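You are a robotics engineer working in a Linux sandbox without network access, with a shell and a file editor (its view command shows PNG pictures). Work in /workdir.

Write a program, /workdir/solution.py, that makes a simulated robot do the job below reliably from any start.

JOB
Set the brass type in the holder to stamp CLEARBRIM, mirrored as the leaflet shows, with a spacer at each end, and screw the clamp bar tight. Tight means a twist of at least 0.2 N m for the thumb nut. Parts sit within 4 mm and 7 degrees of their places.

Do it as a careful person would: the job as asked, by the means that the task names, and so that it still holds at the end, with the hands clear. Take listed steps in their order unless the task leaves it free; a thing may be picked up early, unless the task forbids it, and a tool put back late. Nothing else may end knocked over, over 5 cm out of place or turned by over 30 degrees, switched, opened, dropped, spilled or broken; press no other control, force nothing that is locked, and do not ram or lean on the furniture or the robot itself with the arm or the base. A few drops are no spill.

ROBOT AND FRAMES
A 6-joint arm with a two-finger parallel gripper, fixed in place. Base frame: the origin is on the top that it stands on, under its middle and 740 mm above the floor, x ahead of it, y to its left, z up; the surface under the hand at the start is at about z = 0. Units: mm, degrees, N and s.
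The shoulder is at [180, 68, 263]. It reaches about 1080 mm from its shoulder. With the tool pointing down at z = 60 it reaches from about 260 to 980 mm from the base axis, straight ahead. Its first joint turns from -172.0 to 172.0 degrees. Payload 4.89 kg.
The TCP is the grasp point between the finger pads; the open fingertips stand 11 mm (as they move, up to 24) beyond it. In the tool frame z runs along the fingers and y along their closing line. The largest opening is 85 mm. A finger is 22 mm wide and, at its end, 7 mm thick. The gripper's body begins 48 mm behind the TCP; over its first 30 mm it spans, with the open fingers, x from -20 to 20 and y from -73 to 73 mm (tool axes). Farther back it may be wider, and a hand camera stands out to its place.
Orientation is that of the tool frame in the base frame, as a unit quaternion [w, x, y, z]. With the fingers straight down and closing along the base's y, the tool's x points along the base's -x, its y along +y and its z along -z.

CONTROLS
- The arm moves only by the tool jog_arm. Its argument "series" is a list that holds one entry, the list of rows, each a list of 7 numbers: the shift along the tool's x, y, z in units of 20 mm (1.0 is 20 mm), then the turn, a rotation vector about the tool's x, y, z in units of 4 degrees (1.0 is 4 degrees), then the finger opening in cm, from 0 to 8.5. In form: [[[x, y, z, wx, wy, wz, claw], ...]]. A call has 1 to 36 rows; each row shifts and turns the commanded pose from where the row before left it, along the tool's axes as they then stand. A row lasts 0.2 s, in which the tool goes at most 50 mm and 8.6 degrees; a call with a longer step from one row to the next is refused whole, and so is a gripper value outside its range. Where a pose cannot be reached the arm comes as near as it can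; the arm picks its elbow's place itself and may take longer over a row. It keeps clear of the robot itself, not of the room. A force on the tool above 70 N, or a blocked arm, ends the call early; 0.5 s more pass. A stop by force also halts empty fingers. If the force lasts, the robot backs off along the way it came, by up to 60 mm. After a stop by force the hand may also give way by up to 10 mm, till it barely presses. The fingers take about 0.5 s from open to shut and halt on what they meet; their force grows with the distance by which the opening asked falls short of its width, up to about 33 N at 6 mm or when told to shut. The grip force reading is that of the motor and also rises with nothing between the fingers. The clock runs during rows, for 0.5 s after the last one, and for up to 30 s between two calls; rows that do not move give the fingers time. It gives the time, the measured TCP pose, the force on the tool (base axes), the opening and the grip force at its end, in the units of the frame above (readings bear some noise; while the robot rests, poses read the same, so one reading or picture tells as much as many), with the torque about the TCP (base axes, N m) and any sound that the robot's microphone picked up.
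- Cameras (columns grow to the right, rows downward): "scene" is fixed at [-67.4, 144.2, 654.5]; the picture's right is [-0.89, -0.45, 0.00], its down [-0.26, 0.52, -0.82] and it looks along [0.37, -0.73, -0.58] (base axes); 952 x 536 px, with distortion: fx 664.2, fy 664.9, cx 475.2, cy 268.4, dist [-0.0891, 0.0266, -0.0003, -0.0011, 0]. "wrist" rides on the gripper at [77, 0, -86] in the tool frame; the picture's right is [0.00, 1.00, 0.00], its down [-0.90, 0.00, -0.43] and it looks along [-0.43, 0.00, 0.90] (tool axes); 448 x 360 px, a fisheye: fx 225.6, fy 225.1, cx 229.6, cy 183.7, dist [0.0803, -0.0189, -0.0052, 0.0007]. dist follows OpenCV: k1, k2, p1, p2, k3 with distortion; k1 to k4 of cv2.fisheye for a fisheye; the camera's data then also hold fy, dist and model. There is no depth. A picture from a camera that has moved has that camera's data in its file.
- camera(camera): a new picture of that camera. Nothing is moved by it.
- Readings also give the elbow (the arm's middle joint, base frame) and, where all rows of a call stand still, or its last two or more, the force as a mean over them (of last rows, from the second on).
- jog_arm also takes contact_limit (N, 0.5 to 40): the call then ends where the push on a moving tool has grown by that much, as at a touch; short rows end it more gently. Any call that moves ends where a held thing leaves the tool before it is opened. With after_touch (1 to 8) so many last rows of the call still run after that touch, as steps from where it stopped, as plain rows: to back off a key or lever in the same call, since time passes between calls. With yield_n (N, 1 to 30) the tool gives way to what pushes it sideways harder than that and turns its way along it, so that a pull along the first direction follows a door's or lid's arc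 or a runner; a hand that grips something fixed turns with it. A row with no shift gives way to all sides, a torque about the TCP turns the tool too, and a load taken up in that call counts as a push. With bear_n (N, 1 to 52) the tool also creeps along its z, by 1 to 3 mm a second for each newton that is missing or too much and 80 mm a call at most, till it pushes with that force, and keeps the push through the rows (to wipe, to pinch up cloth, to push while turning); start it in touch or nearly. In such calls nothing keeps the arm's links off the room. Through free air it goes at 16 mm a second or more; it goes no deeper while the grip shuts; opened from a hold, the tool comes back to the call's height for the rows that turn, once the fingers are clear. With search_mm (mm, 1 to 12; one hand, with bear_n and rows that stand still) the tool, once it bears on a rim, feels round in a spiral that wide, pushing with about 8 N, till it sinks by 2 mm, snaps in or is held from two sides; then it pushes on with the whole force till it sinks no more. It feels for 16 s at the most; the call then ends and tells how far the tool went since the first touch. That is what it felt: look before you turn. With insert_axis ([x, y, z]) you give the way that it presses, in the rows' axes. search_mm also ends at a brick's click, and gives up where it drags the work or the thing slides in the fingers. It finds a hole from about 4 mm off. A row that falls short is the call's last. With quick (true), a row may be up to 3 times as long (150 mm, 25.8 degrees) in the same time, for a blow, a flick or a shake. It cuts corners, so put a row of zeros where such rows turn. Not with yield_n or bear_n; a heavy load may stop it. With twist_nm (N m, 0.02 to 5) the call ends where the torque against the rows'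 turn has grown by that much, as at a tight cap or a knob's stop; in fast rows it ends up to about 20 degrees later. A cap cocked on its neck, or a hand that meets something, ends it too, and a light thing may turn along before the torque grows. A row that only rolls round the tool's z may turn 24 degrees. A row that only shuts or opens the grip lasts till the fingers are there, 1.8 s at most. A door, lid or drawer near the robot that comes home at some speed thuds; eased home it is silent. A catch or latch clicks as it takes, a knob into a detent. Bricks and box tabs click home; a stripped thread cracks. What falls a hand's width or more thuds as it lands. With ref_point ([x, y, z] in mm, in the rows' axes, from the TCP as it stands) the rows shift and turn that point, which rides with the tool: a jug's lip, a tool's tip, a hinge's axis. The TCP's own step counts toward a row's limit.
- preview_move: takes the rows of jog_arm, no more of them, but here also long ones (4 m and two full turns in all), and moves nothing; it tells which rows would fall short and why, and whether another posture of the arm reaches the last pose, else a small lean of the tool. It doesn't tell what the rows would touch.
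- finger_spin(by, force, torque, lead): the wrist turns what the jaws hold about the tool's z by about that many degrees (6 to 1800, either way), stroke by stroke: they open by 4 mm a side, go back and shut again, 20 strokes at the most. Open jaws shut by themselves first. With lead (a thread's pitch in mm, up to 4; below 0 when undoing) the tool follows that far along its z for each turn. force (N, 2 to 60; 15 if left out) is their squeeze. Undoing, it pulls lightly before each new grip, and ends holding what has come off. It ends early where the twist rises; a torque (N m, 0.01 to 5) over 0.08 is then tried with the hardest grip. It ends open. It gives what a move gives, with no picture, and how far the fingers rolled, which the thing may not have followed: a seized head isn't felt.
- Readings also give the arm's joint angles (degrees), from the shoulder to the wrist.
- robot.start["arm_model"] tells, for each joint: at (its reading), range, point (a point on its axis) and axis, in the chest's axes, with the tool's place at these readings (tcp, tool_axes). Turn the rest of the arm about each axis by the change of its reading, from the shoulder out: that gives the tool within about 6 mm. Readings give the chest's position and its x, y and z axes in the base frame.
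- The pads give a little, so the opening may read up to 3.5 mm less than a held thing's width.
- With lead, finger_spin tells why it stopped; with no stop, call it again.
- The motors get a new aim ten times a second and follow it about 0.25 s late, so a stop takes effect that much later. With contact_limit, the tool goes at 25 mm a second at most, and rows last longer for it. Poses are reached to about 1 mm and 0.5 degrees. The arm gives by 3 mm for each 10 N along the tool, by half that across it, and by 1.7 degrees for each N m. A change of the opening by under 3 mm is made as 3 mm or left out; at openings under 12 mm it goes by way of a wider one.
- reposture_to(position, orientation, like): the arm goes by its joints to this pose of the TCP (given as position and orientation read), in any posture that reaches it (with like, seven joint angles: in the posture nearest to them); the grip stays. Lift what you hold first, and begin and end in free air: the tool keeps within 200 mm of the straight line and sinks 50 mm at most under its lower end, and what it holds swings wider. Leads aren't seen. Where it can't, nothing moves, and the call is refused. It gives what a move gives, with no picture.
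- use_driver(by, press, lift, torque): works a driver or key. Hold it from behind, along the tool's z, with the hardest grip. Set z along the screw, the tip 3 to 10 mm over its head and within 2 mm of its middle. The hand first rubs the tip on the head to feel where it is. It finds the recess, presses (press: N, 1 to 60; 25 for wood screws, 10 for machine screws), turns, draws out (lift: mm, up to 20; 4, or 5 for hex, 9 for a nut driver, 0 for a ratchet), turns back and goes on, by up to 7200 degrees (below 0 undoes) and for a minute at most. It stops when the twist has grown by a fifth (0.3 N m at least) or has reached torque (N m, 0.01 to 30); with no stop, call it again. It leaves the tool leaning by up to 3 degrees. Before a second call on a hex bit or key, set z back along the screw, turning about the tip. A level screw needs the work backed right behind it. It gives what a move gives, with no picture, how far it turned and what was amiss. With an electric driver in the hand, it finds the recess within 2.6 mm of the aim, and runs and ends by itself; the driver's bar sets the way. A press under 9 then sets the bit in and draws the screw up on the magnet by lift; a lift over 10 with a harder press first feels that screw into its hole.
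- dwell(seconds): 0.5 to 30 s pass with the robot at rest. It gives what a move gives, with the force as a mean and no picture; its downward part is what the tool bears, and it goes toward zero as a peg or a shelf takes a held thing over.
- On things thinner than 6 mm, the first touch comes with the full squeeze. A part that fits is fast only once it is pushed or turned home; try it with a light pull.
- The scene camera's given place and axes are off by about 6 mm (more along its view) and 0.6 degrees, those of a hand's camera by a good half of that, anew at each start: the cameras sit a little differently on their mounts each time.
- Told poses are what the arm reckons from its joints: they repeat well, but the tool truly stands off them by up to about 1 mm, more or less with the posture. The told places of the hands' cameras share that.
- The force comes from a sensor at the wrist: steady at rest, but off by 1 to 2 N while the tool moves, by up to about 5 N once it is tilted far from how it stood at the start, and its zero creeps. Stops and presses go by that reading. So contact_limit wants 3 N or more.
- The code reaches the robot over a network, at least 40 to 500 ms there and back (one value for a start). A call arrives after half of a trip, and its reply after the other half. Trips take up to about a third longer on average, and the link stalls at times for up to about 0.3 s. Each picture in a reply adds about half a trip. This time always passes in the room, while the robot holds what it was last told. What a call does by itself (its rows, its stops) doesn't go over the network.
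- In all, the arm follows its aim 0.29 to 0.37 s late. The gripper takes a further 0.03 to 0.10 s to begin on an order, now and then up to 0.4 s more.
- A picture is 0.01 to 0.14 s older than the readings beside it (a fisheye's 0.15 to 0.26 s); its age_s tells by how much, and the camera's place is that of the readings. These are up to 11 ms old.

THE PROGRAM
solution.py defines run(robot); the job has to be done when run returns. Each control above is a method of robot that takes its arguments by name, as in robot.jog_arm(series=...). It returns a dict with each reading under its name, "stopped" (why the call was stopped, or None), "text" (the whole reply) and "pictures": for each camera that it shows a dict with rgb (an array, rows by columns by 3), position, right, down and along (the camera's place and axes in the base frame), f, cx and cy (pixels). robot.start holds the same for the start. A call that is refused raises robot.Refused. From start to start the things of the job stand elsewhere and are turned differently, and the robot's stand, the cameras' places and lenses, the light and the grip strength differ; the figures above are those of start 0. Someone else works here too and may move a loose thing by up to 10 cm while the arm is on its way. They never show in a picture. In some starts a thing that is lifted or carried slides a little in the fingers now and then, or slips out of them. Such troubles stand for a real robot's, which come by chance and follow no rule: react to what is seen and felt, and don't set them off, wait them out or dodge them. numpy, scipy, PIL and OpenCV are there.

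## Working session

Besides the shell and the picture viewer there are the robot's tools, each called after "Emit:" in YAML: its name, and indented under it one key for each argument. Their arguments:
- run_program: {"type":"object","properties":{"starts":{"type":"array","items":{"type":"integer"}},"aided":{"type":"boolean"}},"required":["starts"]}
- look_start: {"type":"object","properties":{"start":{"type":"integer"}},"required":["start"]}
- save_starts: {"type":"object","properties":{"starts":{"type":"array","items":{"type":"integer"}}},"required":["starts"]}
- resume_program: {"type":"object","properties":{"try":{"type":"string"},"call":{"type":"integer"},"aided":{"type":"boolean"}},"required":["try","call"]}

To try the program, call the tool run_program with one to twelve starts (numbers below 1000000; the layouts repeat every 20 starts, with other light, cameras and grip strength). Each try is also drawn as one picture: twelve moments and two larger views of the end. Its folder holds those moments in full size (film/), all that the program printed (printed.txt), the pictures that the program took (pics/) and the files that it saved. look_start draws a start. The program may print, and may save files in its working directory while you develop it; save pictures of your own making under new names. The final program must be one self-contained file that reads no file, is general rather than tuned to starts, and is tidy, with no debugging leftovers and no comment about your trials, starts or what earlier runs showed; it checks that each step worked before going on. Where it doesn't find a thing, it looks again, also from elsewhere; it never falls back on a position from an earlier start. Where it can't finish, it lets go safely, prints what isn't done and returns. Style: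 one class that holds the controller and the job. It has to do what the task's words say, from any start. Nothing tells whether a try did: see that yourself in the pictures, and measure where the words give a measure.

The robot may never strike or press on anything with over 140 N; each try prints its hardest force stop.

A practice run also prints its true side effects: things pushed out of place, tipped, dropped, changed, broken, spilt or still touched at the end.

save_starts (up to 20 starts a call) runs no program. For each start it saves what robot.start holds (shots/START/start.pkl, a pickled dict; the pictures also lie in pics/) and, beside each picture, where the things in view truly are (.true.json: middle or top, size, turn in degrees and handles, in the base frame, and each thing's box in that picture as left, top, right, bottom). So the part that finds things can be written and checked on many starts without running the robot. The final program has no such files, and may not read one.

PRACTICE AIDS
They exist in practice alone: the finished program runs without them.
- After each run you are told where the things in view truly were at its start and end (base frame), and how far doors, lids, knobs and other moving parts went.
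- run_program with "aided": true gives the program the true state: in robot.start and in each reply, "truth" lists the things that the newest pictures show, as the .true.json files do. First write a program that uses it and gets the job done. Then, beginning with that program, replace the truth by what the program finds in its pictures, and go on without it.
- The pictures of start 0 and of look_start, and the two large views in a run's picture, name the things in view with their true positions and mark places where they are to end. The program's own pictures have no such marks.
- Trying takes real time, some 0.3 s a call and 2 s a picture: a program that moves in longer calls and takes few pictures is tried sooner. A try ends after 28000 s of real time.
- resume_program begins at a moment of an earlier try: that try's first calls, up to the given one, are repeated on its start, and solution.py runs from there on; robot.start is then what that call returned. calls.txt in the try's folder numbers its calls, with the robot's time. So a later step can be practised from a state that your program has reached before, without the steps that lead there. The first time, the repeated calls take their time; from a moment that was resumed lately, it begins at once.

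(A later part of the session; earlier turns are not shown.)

View /workdir/dev/m0.png

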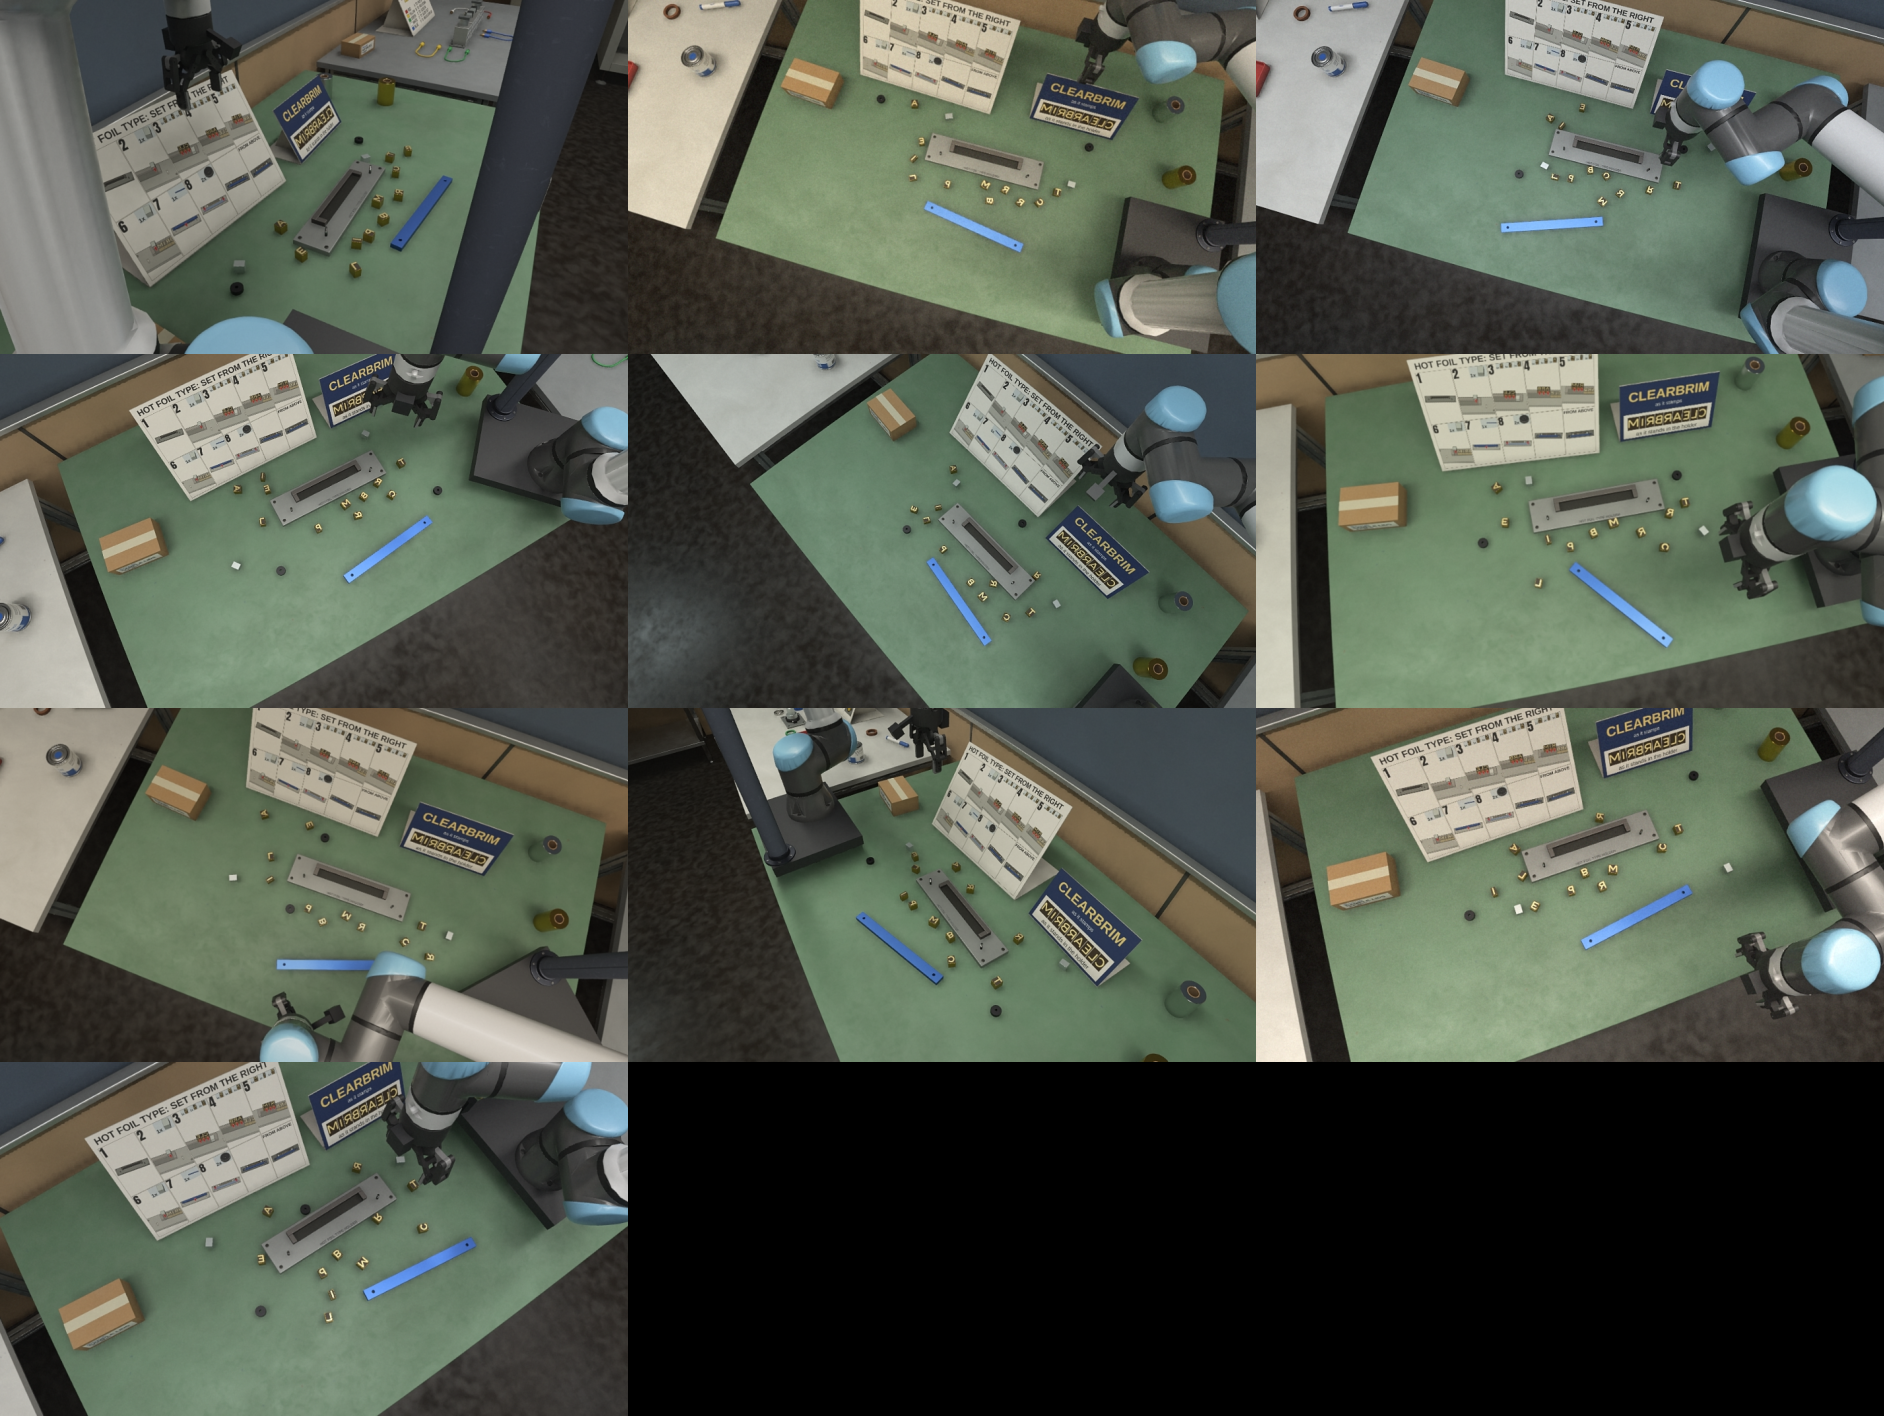

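View /workdir/dev/m1.png

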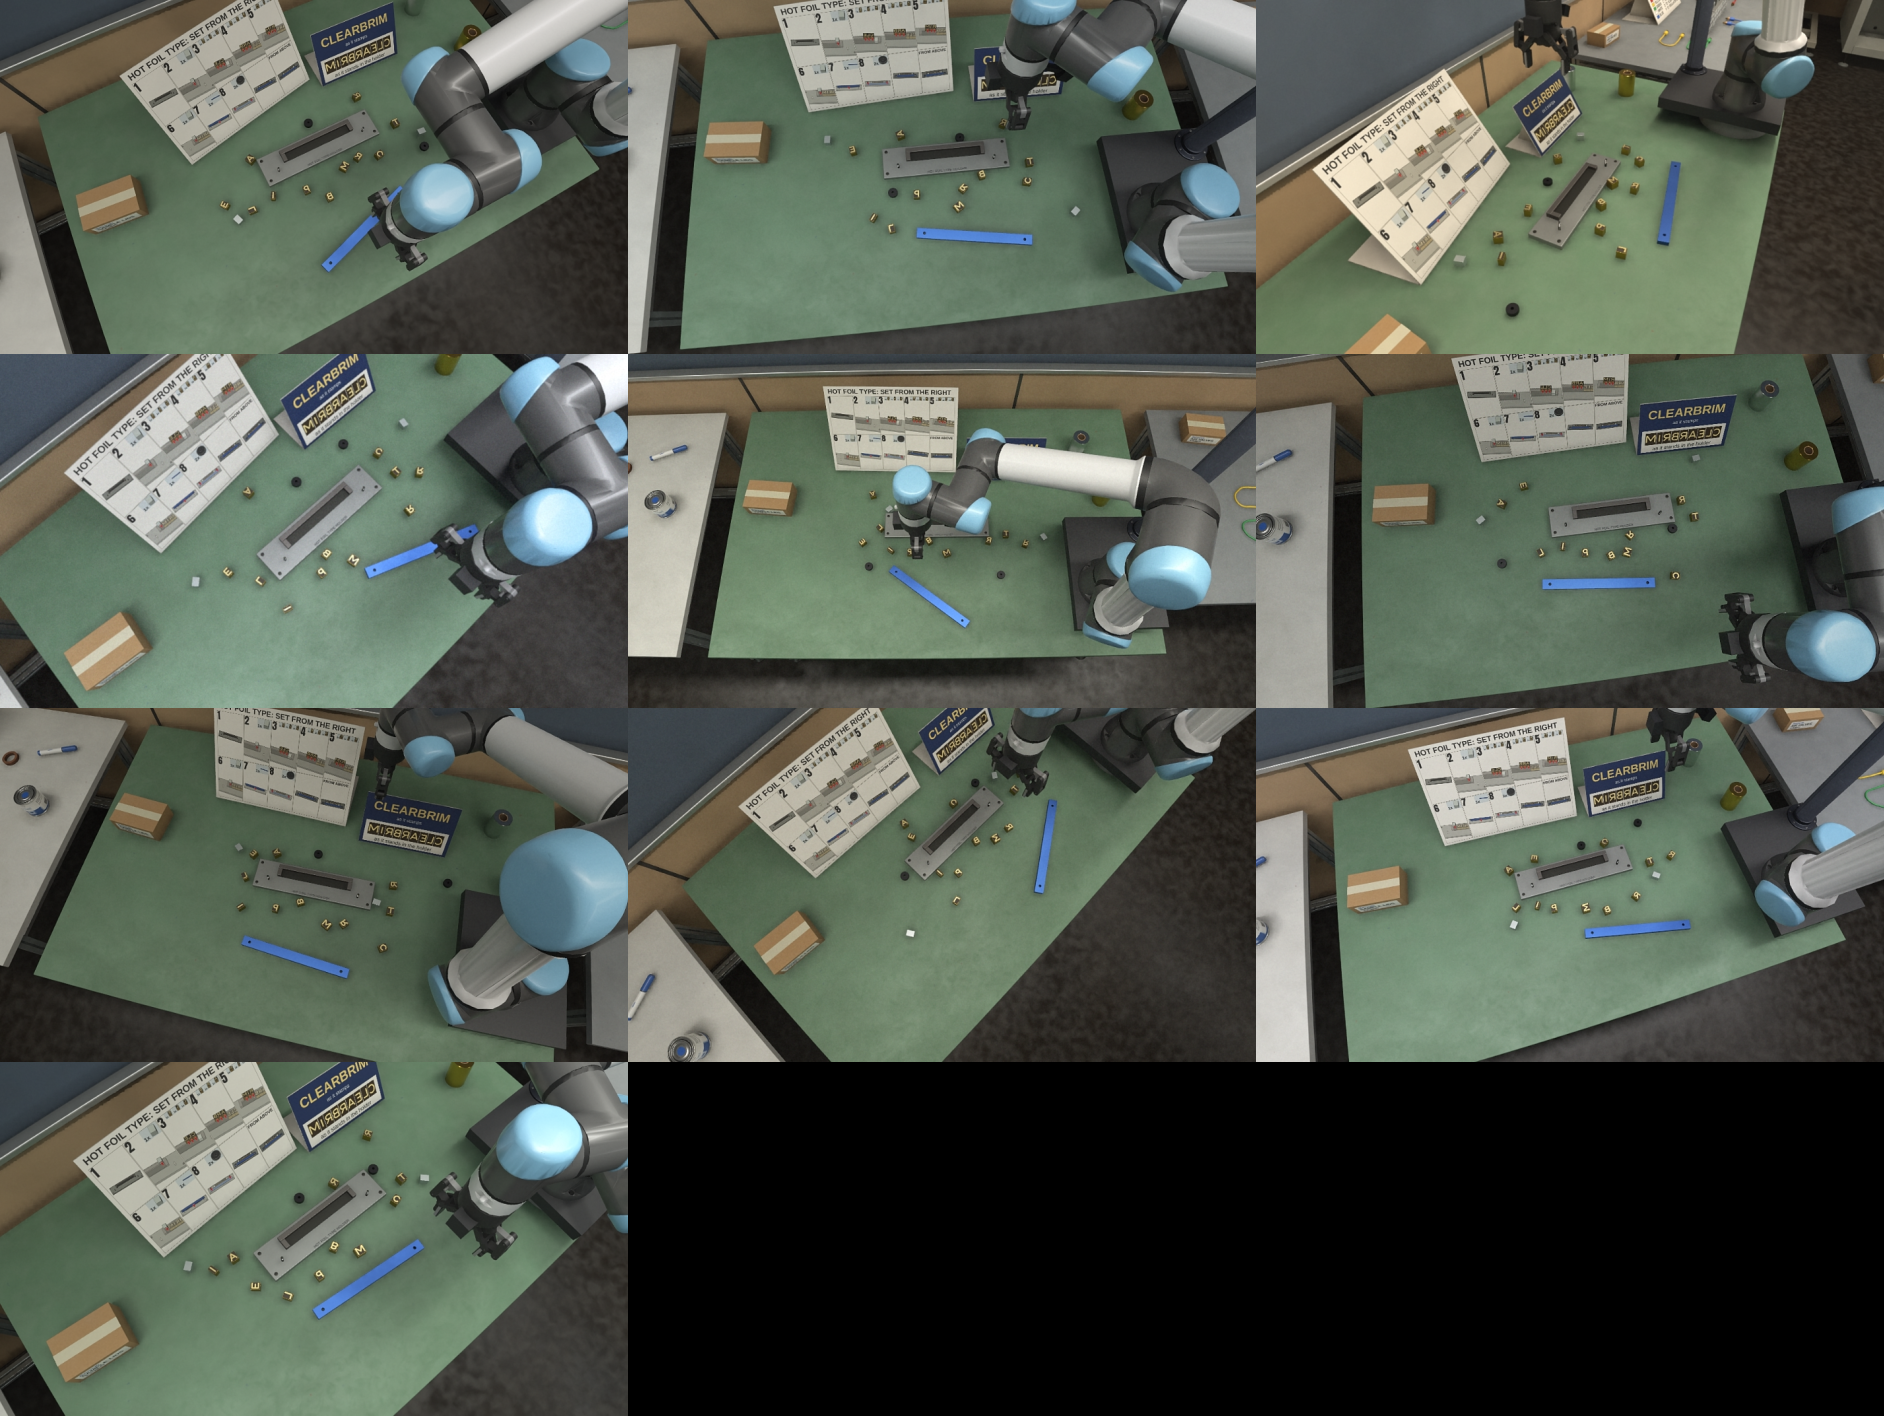

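View /workdir/dev/z.png

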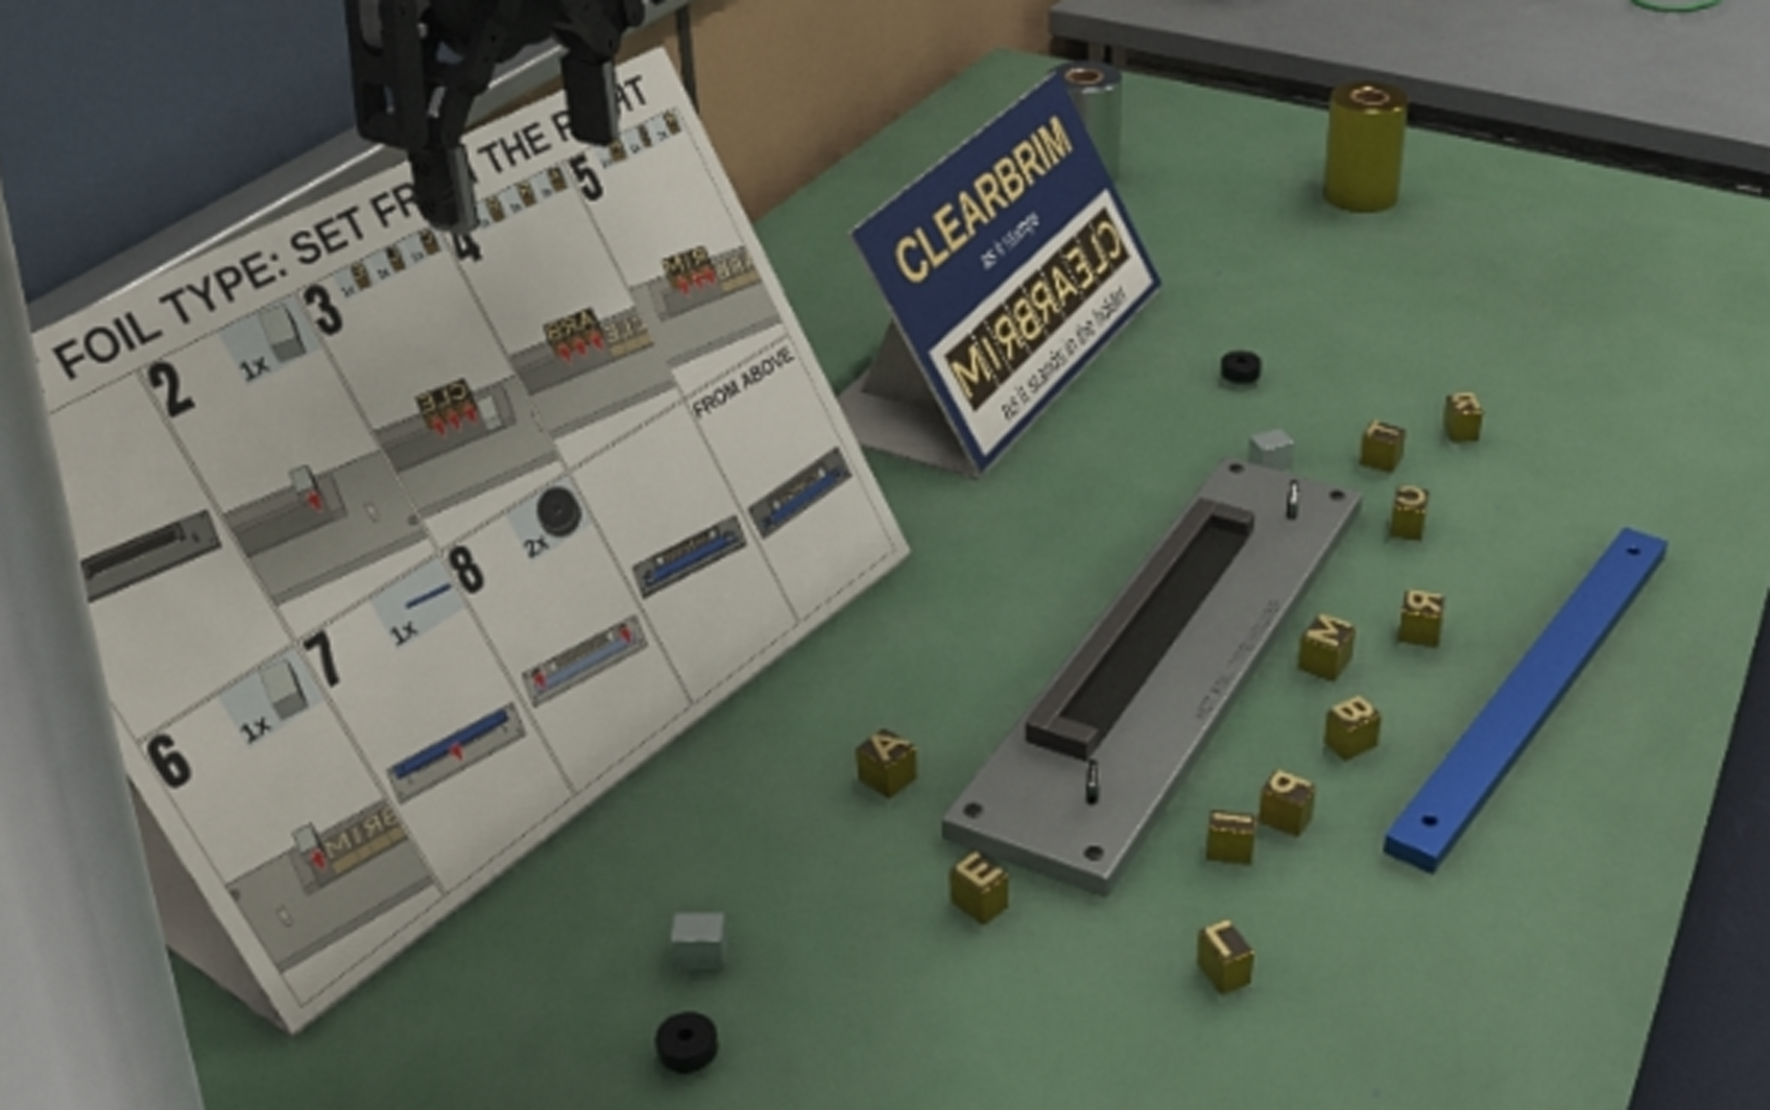

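Emit:
look_start:
  start: 5

```text
time: 0.0
position: [437.1, 11.2, 346.2]
orientation: [0.0, -0.001, 1.0, -0.001]
ft_force: [0.0, 0.0, 0.0]
torque: [0.0, 0.0, 0.0]
finger_gap: 85.3
gripper_force: 0.0
joint angles: [-19.1, -18.0, 0.0, 119.6, 101.7, 90.1, -19.1]
elbow: [-62.0, 49.0, 667.0]
chest position: [0.2, 0.0, 263.0]
chest axes: [[1.0, 0.0004, 0.0], [-0.0004, 1.0, 0.0], [0.0, 0.0, 1.0]]
pictures: runs/002_start5/pics/000_scene.png, runs/002_start5/pics/000_wrist.png
```

View /workdir/runs/002_start5/pics/000_scene.png

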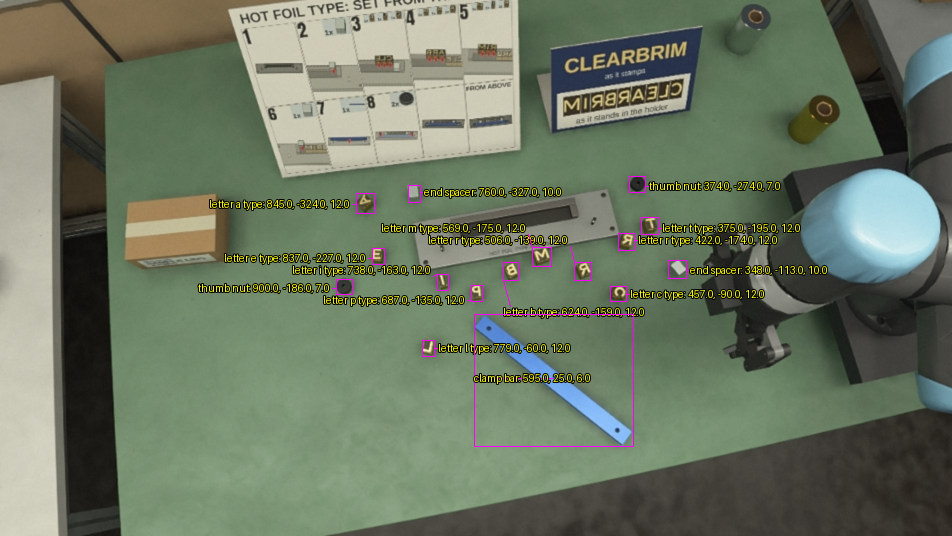

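View /workdir/shots/5/pics/000_wrist.png

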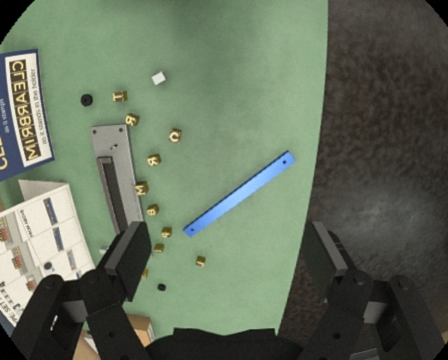

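```bash
cd /workdir; cat > dev/base.py <<'EOF'
import math, pickle, time
import numpy as np, cv2
from scipy.spatial.transform import Rotation as Rot

def down(yaw, lean=0.0):
    """tool x along yaw; lean turns about tool y"""
    c, s = math.cos(math.radians(yaw)), math.sin(math.radians(yaw))
    R = np.array([[c, s, 0], [s, -c, 0], [0, 0, -1.0]]).T
    return R @ Rot.from_rotvec([0, math.radians(lean), 0]).as_matrix()

class Base:
    def __init__(s, robot):
        s.robot = robot; s.take(robot.start); s.claw = 85.0; s.shots = []
    def take(s, r):
        s.r = r; s.p = np.array(r['position'], float)
        w, x, y, z = r['orientation']; s.R = Rot.from_quat([x, y, z, w]).as_matrix()
        return r
    def rows(s, p, R, step=40, turn=7.5, claw=None, p0=None, R0=None):
        p0 = s.p if p0 is None else p0; R0 = s.R if R0 is None else R0
        rv = Rot.from_matrix(R0.T @ R).as_rotvec(); d = np.array(p, float) - p0
        n = max(1, math.ceil(np.linalg.norm(d) / step), math.ceil(math.degrees(np.linalg.norm(rv)) / turn))
        out = []
        for i in range(n):
            Ri = R0 @ Rot.from_rotvec(rv * i / n).as_matrix()
            out.append([*(Ri.T @ d / n / 20), *(np.degrees(rv) / n / 4), (s.claw if claw is None else claw) / 10])
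        return [[float(v) for v in r] for r in out]
    def go(s, p, R=None, claw=None, step=40, turn=7.5, **kw):
        if claw is not None: s.claw = claw
        R = s.R if R is None else R
        rows = s.rows(p, R, step, turn)
        while rows:
            r = s.take(s.robot.jog_arm(series=[rows[:36]], **kw)); rows = rows[36:]
            if r['stopped']: break
        e = np.degrees(Rot.from_matrix(R.T @ s.R).as_rotvec())
        print('go', np.round(p, 1), 'err', np.round(s.p - p, 2), np.round(e, 2), 'F', r['ft_force'], 'gap', r['finger_gap'], r['stopped'], list(r.get('pictures', {})), 't', r['time'])
        return r
    def shot(s, tag, cam='wrist'):
        r = s.take(s.robot.camera(camera=cam))
        s.shots.append(dict(tag=tag, p=s.p.copy(), R=s.R.copy(), pic=r['pictures'][cam], gap=r['finger_gap'], truth=r.get('truth')))
        return r
    def dump(s):
        pickle.dump(s.shots, open('shots.pkl', 'wb'))
EOF
cat dev/base.py > solution.py; cat >> solution.py <<'EOF'
def run(robot):
    import os
    print(os.getcwd(), os.path.exists('/workdir/dev/base.py'))
    print(robot.start.keys()); print(robot.start.get('truth'))
    b = Base(robot)
    r = b.go([600, -150, 300], down(180)); print(r['text']); print(r.keys())
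    r = b.shot('a'); print(r['text'])
    b.go([600, -150, 300], down(90))
    # leaflet
    for x, y, z in ((750, -330, 230), (860, -420, 210), (750, -420, 210), (640, -420, 210), (860, -370, 120), (750, -370, 120), (640, -370, 120)):
        b.go([x, y, z], down(90, -25)); b.shot('leaf')
    b.go([640, -300, 200], down(90))
    for x, y, z in ((590, -240, 150), (690, -240, 70), (590, -240, 70), (490, -240, 70)):
        b.go([x, y, z], down(90)); b.shot('holder')
    for x, y, z in ((624, -159, 100), (624, -159, 60)):
        b.go([x, y, z], down(90)); b.shot('B')
    b.go([624, -159, 60], down(90), claw=21); b.shot('B')
    b.go([624, -159, 60], down(90), claw=0); b.shot('B')
    b.dump()
EOF
```

```text
(no output)
```

Emit:
run_program:
  starts: [5]
  aided: true

```text
start 5: the program crashed; ended at 3 s after 2 calls; force stops 0; side effects: none; picture: runs/003_start5/film.png
truly, at the start (base frame, mm): end spacer middle [760.0, -327.0, 10.0], turned 177.0 degrees; letter c type middle [457.0, -90.0, 12.0], turned -107.0 degrees; letter l type middle [779.0, -60.0, 12.0], turned 159.0 degrees; letter e type middle [837.0, -227.0, 12.0], turned -13.0 degrees; letter a type middle [845.0, -324.0, 12.0], turned -58.0 degrees; letter r type middle [506.0, -139.0, 12.0], turned -169.0 degrees; letter b type middle [624.0, -159.0, 12.0], turned -166.0 degrees; letter r type middle [422.0, -174.0, 12.0], turned 154.0 degrees; letter i type middle [738.0, -163.0, 12.0], turned 5.0 degrees; letter m type middle [569.0, -175.0, 12.0], turned -173.0 degrees; end spacer middle [348.0, -113.0, 10.0], turned -155.0 degrees; clamp bar middle [595.0, 25.0, 6.0], turned 130.0 degrees; thumb nut middle [374.0, -274.0, 7.0], turned -80.0 degrees; thumb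 nut middle [900.0, -186.0, 7.0], turned 40.0 degrees; letter t type middle [375.0, -195.0, 12.0], turned -180.0 degrees; letter p type middle [687.0, -135.0, 12.0], turned 176.0 degrees
truly, at the end (base frame, mm): end spacer middle [760.0, -327.0, 10.0], turned 177.0 degrees; letter c type middle [457.0, -90.0, 12.0], turned -107.0 degrees; letter l type middle [779.0, -60.0, 12.0], turned 159.0 degrees; letter e type middle [837.0, -227.0, 12.0], turned -13.0 degrees; letter a type middle [845.0, -324.0, 12.0], turned -58.0 degrees; letter r type middle [506.0, -139.0, 12.0], turned -169.0 degrees; letter b type middle [624.0, -159.0, 12.0], turned -166.0 degrees; letter r type middle [422.0, -174.0, 12.0], turned 154.0 degrees; letter i type middle [738.0, -163.0, 12.0], turned 5.0 degrees; letter m type middle [569.0, -175.0, 12.0], turned -173.0 degrees; end spacer middle [348.0, -113.0, 10.0], turned -155.0 degrees; clamp bar middle [595.0, 25.0, 6.0], turned 130.0 degrees; thumb nut middle [374.0, -274.0, 7.0], turned -80.0 degrees; thumb nut middle [900.0, -186.0, 7.0], turned 40.0 degrees; letter p type middle [687.0, -135.0, 12.0], turned 176.0 degrees; letter t type middle [375.0, -195.0, 12.0], turned -180.0 degrees
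0, 23.0], 'yaw': 154.0, 'tilt': 0, 'foot_top_z': [0.0, 23.0]}, {'name': 'letter i type', 'centre': [738.0, -163.0, 12.0], 'size': [12.0, 21.0, 23.0], 'yaw': 5.0, 'tilt': 0, 'foot_top_z': [0.0, 23.0]}, {'name': 'letter m type', 'centre': [569.0, -175.0, 12.0], 'size': [23.0, 21.0, 23.0], 'yaw': -173.0, 'tilt': 0, 'foot_top_z': [0.0, 23.0]}, {'name': 'end spacer', 'centre': [348.0, -113.0, 10.0], 'size': [16.0, 21.0, 19.0], 'yaw': -155.0, 'tilt': 0, 'foot_top_z': [0.0, 19.0]}, {'name': 'clamp bar', 'centre': [595.0, 25.0, 6.0], 'size': [297.0, 26.0, 12.0], 'yaw': 130.0, 'tilt': 0, 'foot_top_z': [0.0, 12.0]}, {'name': 'thumb nut', 'centre': [374.0, -274.0, 7.0], 'size': [26.0, 26.0, 13.0], 'yaw': -80.0, 'tilt': 0, 'foot_top_z': [0.0, 13.0]}, {'name': 'thumb nut', 'centre': [900.0, -186.0, 7.0], 'size': [26.0, 26.0, 13.0], 'yaw': 40.0, 'tilt': 0, 'foot_top_z': [0.0, 13.0]}, {'name': 'letter t type', 'centre': [375.0, -195.0, 12.0], 'size': [19.0, 21.0, 23.0], 'yaw': -180.0, 'tilt': 0, 'foot_top_z': [0.0, 23.0]}, {'name': 'letter p type', 'centre': [687.0, -135.0, 12.0], 'size': [16.0, 21.0, 23.0], 'yaw': 176.0, 'tilt': 0, 'foot_top_z': [0.0, 23.0]}]
go [ 600 -150  300] err [-0.2 -0.8 -0.2] [-0.11  0.11 -0.11] F [0.0, -0.1, -0.1] gap 85.3 None [] t 2.1
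time: 2.1
position: [599.8, -150.8, 299.8]
orientation: [-0.001, -0.001, 1.0, 0.001]
ft_force: [0.0, -0.1, -0.1]
torque: [0.01, 0.0, 0.01]
finger_gap: 85.3
gripper_force: 0.1
joint angles: [-29.4, 10.6, 0.0, 100.1, 110.6, 90.0, -29.5]
elbow: [132.0, -31.9, 681.1]
joints allow a turn about the tool's z of: [200.0, -140.0]
chest position: [0.2, 0.0, 263.0]
chest axes: [[1.0, -0.0001, 0.0], [0.0001, 1.0, 0.0], [0.0, 0.0, 1.0]]
dict_keys(['stopped', 'text', 'time', 'position', 'orientation', 'ft_force', 'torque', 'finger_gap', 'gripper_force', 'joint angles', 'elbow', "joints allow a turn about the tool's z of", 'chest position', 'chest axes', 'truth', 'pictures'])
Traceback (most recent call last):
  File "solution.py", line 49, in run
    r = b.shot('a'); print(r['text'])
  File "solution.py", line 38, in shot
    r = s.take(s.robot.camera(camera=cam))
  File "solution.py", line 15, in take
    s.r = r; s.p = np.array(r['position'], float)
                            ~^^^^^^^^^^^^
KeyError: 'position'
```

```bash
cd /workdir; head -c 700 runs/003_start5/printed.txt; ls runs/003_start5; cat runs/003_start5/calls.txt | cut -c1-300; sed -i "s/r = s.take(s.robot.camera(camera=cam))/r = s.robot.camera(camera=cam)/; s/gap=r\['finger_gap'\], truth/gap=s.r['finger_gap'], truth/" dev/base.py solution.py; sed -i "s/; print(robot.start.get('truth'))//" solution.py
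```

```text
/workdir/runs/003_start5 True
dict_keys(['stopped', 'text', 'time', 'position', 'orientation', 'ft_force', 'torque', 'finger_gap', 'gripper_force', 'joint angles', 'elbow', 'chest position', 'chest axes', 'truth', 'pictures', 'arm_model'])
[{'name': 'end spacer', 'centre': [760.0, -327.0, 10.0], 'size': [16.0, 21.0, 19.0], 'yaw': 177.0, 'tilt': 0, 'foot_top_z': [0.0, 19.0]}, {'name': 'letter c type', 'centre': [457.0, -90.0, 12.0], 'size': [18.0, 21.0, 23.0], 'yaw': -107.0, 'tilt': 0, 'foot_top_z': [0.0, 23.0]}, {'name': 'letter l type', 'centre': [779.0, -60.0, 12.0], 'size': [15.0, 21.0, 23.0], 'yaw': 159.0, 'tilt': 0, 'foot_top_z': [0.0, 23.0]}, {'name': 'letter e type', 'centre': [837.0,calls.txt
film
film.png
pics
printed.txt
solution.py
1 2.1 s jog_arm
2 2.4 s camera
```

Emit:
run_program:
  starts: [5]
  aided: true

```text
start 5: the program ran to its end; ended at 43 s after 34 calls; force stops 0; side effects: none; picture: runs/004_start5/film.png
truly, at the start (base frame, mm): end spacer middle [760.0, -327.0, 10.0], turned 177.0 degrees; letter c type middle [457.0, -90.0, 12.0], turned -107.0 degrees; letter l type middle [779.0, -60.0, 12.0], turned 159.0 degrees; letter e type middle [837.0, -227.0, 12.0], turned -13.0 degrees; letter a type middle [845.0, -324.0, 12.0], turned -58.0 degrees; letter r type middle [506.0, -139.0, 12.0], turned -169.0 degrees; letter b type middle [624.0, -159.0, 12.0], turned -166.0 degrees; letter r type middle [422.0, -174.0, 12.0], turned 154.0 degrees; letter i type middle [738.0, -163.0, 12.0], turned 5.0 degrees; letter m type middle [569.0, -175.0, 12.0], turned -173.0 degrees; end spacer middle [348.0, -113.0, 10.0], turned -155.0 degrees; clamp bar middle [595.0, 25.0, 6.0], turned 130.0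 degrees; thumb nut middle [374.0, -274.0, 7.0], turned -80.0 degrees; thumb nut middle [900.0, -186.0, 7.0], turned 40.0 degrees; letter t type middle [375.0, -195.0, 12.0], turned -180.0 degrees; letter p type middle [687.0, -135.0, 12.0], turned 176.0 degrees
truly, at the end (base frame, mm): end spacer middle [760.0, -327.0, 10.0], turned 177.0 degrees; letter c type middle [457.0, -90.0, 12.0], turned -107.0 degrees; letter l type middle [779.0, -60.0, 12.0], turned 159.0 degrees; letter e type middle [837.0, -227.0, 12.0], turned -13.0 degrees; letter a type middle [845.0, -324.0, 12.0], turned -58.0 degrees; letter r type middle [506.0, -139.0, 12.0], turned -169.0 degrees; letter b type middle [624.0, -159.0, 12.0], turned -166.0 degrees; letter r type middle [422.0, -174.0, 12.0], turned 154.0 degrees; letter i type middle [738.0, -163.0, 12.0], turned 5.0 degrees; letter m type middle [569.0, -175.0, 12.0], turned -173.0 degrees; end spacer middle [348.0, -113.0, 10.0], turned -155.0 degrees; clamp bar middle [595.0, 25.0, 6.0], turned 130.0 degrees; thumb nut middle [374.0, -274.0, 7.0], turned -80.0 degrees; thumb nut middle [900.0, -186.0, 7.0], turned 40.0 degrees; letter p type middle [687.0, -135.0, 12.0], turned 176.0 degrees; letter t type middle [375.0, -195.0, 12.0], turned -180.0 degrees
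0.5  0.2] [ 0.    0.   -0.11] F [0.1, -0.1, 0.0] gap 85.3 None [] t 2.2
time: 2.2
position: [599.8, -150.5, 300.2]
orientation: [0.0, -0.001, 1.0, 0.0]
ft_force: [0.1, -0.1, 0.0]
torque: [0.0, 0.01, 0.0]
finger_gap: 85.3
gripper_force: 0.1
joint angles: [-29.4, 10.5, 0.0, 100.2, 110.7, 90.0, -29.5]
elbow: [130.9, -32.0, 680.9]
joints allow a turn about the tool's z of: [200.0, -140.0]
chest position: [0.2, 0.0, 263.0]
chest axes: [[1.0, -0.0001, 0.0], [0.0001, 1.0, 0.0], [0.0, 0.0, 1.0]]
dict_keys(['stopped', 'text', 'time', 'position', 'orientation', 'ft_force', 'torque', 'finger_gap', 'gripper_force', 'joint angles', 'elbow', "joints allow a turn about the tool's z of", 'chest position', 'chest axes', 'truth', 'pictures'])
taken
go [ 600 -150  300] err [-0.2 -0.4 -0.1] [ 0.24 -0.08 -0.  ] F [-0.3, 0.0, 0.2] gap 85.3 None [] t 6.4
go [ 750 -330  230] err [-0.5 -0.4  0.4] [0.15 0.27 0.3 ] F [-1.1, 0.4, -0.4] gap 85.3 None [] t 9.0
go [ 860 -420  210] err [0.7 0.6 0.5] [-0.32  0.19  0.07] F [-0.8, 0.0, -0.4] gap 85.3 None [] t 11.3
go [ 750 -420  210] err [-0.3 -0.3  0.6] [-0.25 -0.42 -0.03] F [-1.1, 0.5, -0.5] gap 85.3 None [] t 13.8
go [ 640 -420  210] err [0.6 0.6 0.2] [0.18 0.17 0.04] F [-1.0, 0.5, -0.2] gap 85.3 None [] t 15.8
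go [ 860 -370  120] err [-0.4 -0.1  0.2] [ 0.3   0.17 -0.15] F [-1.0, 0.5, 0.0] gap 85.3 None [] t 18.7
go [ 750 -370  120] err [ 0.4  0.2 -0.7] [-0.47 -0.32  0.11] F [-1.0, 0.2, 0.3] gap 85.3 None [] t 20.9
go [ 640 -370  120] err [-0.4  0.   0.7] [-0.05  0.17 -0.24] F [-1.0, -0.1, -0.5] gap 85.3 None [] t 23.0
go [ 640 -300  200] err [ 0.9 -0.2 -0.3] [ 0.08 -0.24  0.16] F [-0.4, 0.7, -0.2] gap 85.3 None [] t 25.6
go [ 590 -240  150] err [ 0.1  0.7 -0.3] [-0.   -0.16  0.16] F [0.3, -0.3, 0.4] gap 85.3 None [] t 27.2
go [ 690 -240   70] err [-0.4  0.9  0.3] [0.08 0.24 0.16] F [0.2, -0.1, 0.5] gap 85.3 None [] t 29.6
go [ 590 -240   70] err [ 0.1 -0.6  0.2] [-0.08  0.08 -0.08] F [0.0, -0.2, 0.1] gap 85.3 None [] t 31.8
go [ 490 -240   70] err [-0.5 -0.5 -0.1] [-0.16  0.16 -0.16] F [0.1, -0.1, 0.2] gap 85.3 None [] t 33.9
go [ 624 -159  100] err [ 0.5  0.5 -0.6] [ 0.16 -0.16 -0.16] F [-0.2, -0.1, 0.1] gap 85.3 None [] t 36.4
go [ 624 -159   60] err [-0.2 -0.7 -0.2] [ 0.16 -0.    0.32] F [-0.1, -0.2, 0.4] gap 85.3 None [] t 38.4
go [ 624 -159   60] err [ 0.2  0.6 -0.3] [ 0.08 -0.08 -0.32] F [0.0, -0.2, 0.5] gap 21.1 None [] t 40.0
go [ 624 -159   60] err [-0.4 -0.4  0.3] [ 0.08 -0.08  0.16] F [-0.3, 0.2, 0.0] gap 0.0 None [] t 42.3
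```

```bash
cd /workdir; cat > dev/mont.py <<'EOF'
import sys, pickle, cv2, numpy as np
def mont(ims, cols, scale=1.0, out='dev/z.png'):
    ims=[cv2.resize(i,None,fx=scale,fy=scale,interpolation=cv2.INTER_CUBIC if scale>=1 else cv2.INTER_AREA) if scale!=1 else i for i in ims]
    ims=[i if i.ndim==3 else cv2.cvtColor(i,cv2.COLOR_GRAY2RGB) for i in ims]
    h=max(i.shape[0] for i in ims); w=max(i.shape[1] for i in ims)
    ims=[cv2.copyMakeBorder(i,0,h-i.shape[0],0,w-i.shape[1],cv2.BORDER_CONSTANT) for i in ims]
    while len(ims)%cols: ims.append(ims[0]*0)
    cv2.imwrite(out,np.vstack([np.hstack(ims[i:i+cols]) for i in range(0,len(ims),cols)])[...,::-1])
EOF
cd dev; python3 -c "
from mont import *
S=pickle.load(open('../runs/004_start5/shots.pkl','rb'))
mont([s['pic']['rgb'] for s in S if s['tag']=='leaf'][1:],3,1.4,'z.png')
mont([s['pic']['rgb'] for s in S if s['tag'] in('holder','B')][:6],3,1.4,'z2.png')
for s in S[-5:]: print(s['p'], s['R'].T@(s['pic']['position']-s['p']), s['R'].T@s['pic']['along'], s['pic']['age_s'], s['pic']['f'],s['pic']['cx'],s['pic']['dist'])
"; ls ../runs/004_start5/pics | head -5
```

```text
[ 489.5 -240.5   69.9] [ 75.23667886   1.3523635  -84.68431536] [-4.32455320e-01 -8.72190168e-04  9.01683129e-01] 0.215 225.6 229.6 [ 0.0803 -0.0189 -0.0052  0.0007]
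[ 624.5 -158.5   99.4] [ 74.75786913   0.87219737 -84.81432824] [-0.42924769  0.00103546  0.90321685] 0.222 225.6 229.6 [ 0.0803 -0.0189 -0.0052  0.0007]
[ 623.8 -159.7   59.8] [ 75.50829842   1.13349258 -84.60414921] [-4.31710201e-01  6.94095476e-04  9.02005100e-01] 0.218 225.6 229.6 [ 0.0803 -0.0189 -0.0052  0.0007]
[ 624.2 -158.4   59.7] [ 75.17572129   0.90565446 -84.90748329] [-4.30623433e-01 -6.63849808e-04  9.02510104e-01] 0.194 225.6 229.6 [ 0.0803 -0.0189 -0.0052  0.0007]
[ 623.6 -159.4   60.3] [ 74.78403673   1.36798013 -85.1080283 ] [-4.30729699e-01 -8.03626284e-04  9.02513036e-01] 0.206 225.6 229.6 [ 0.0803 -0.0189 -0.0052  0.0007]
000_scene.json
000_scene.png
000_wrist.json
000_wrist.png
002_wrist.json
```

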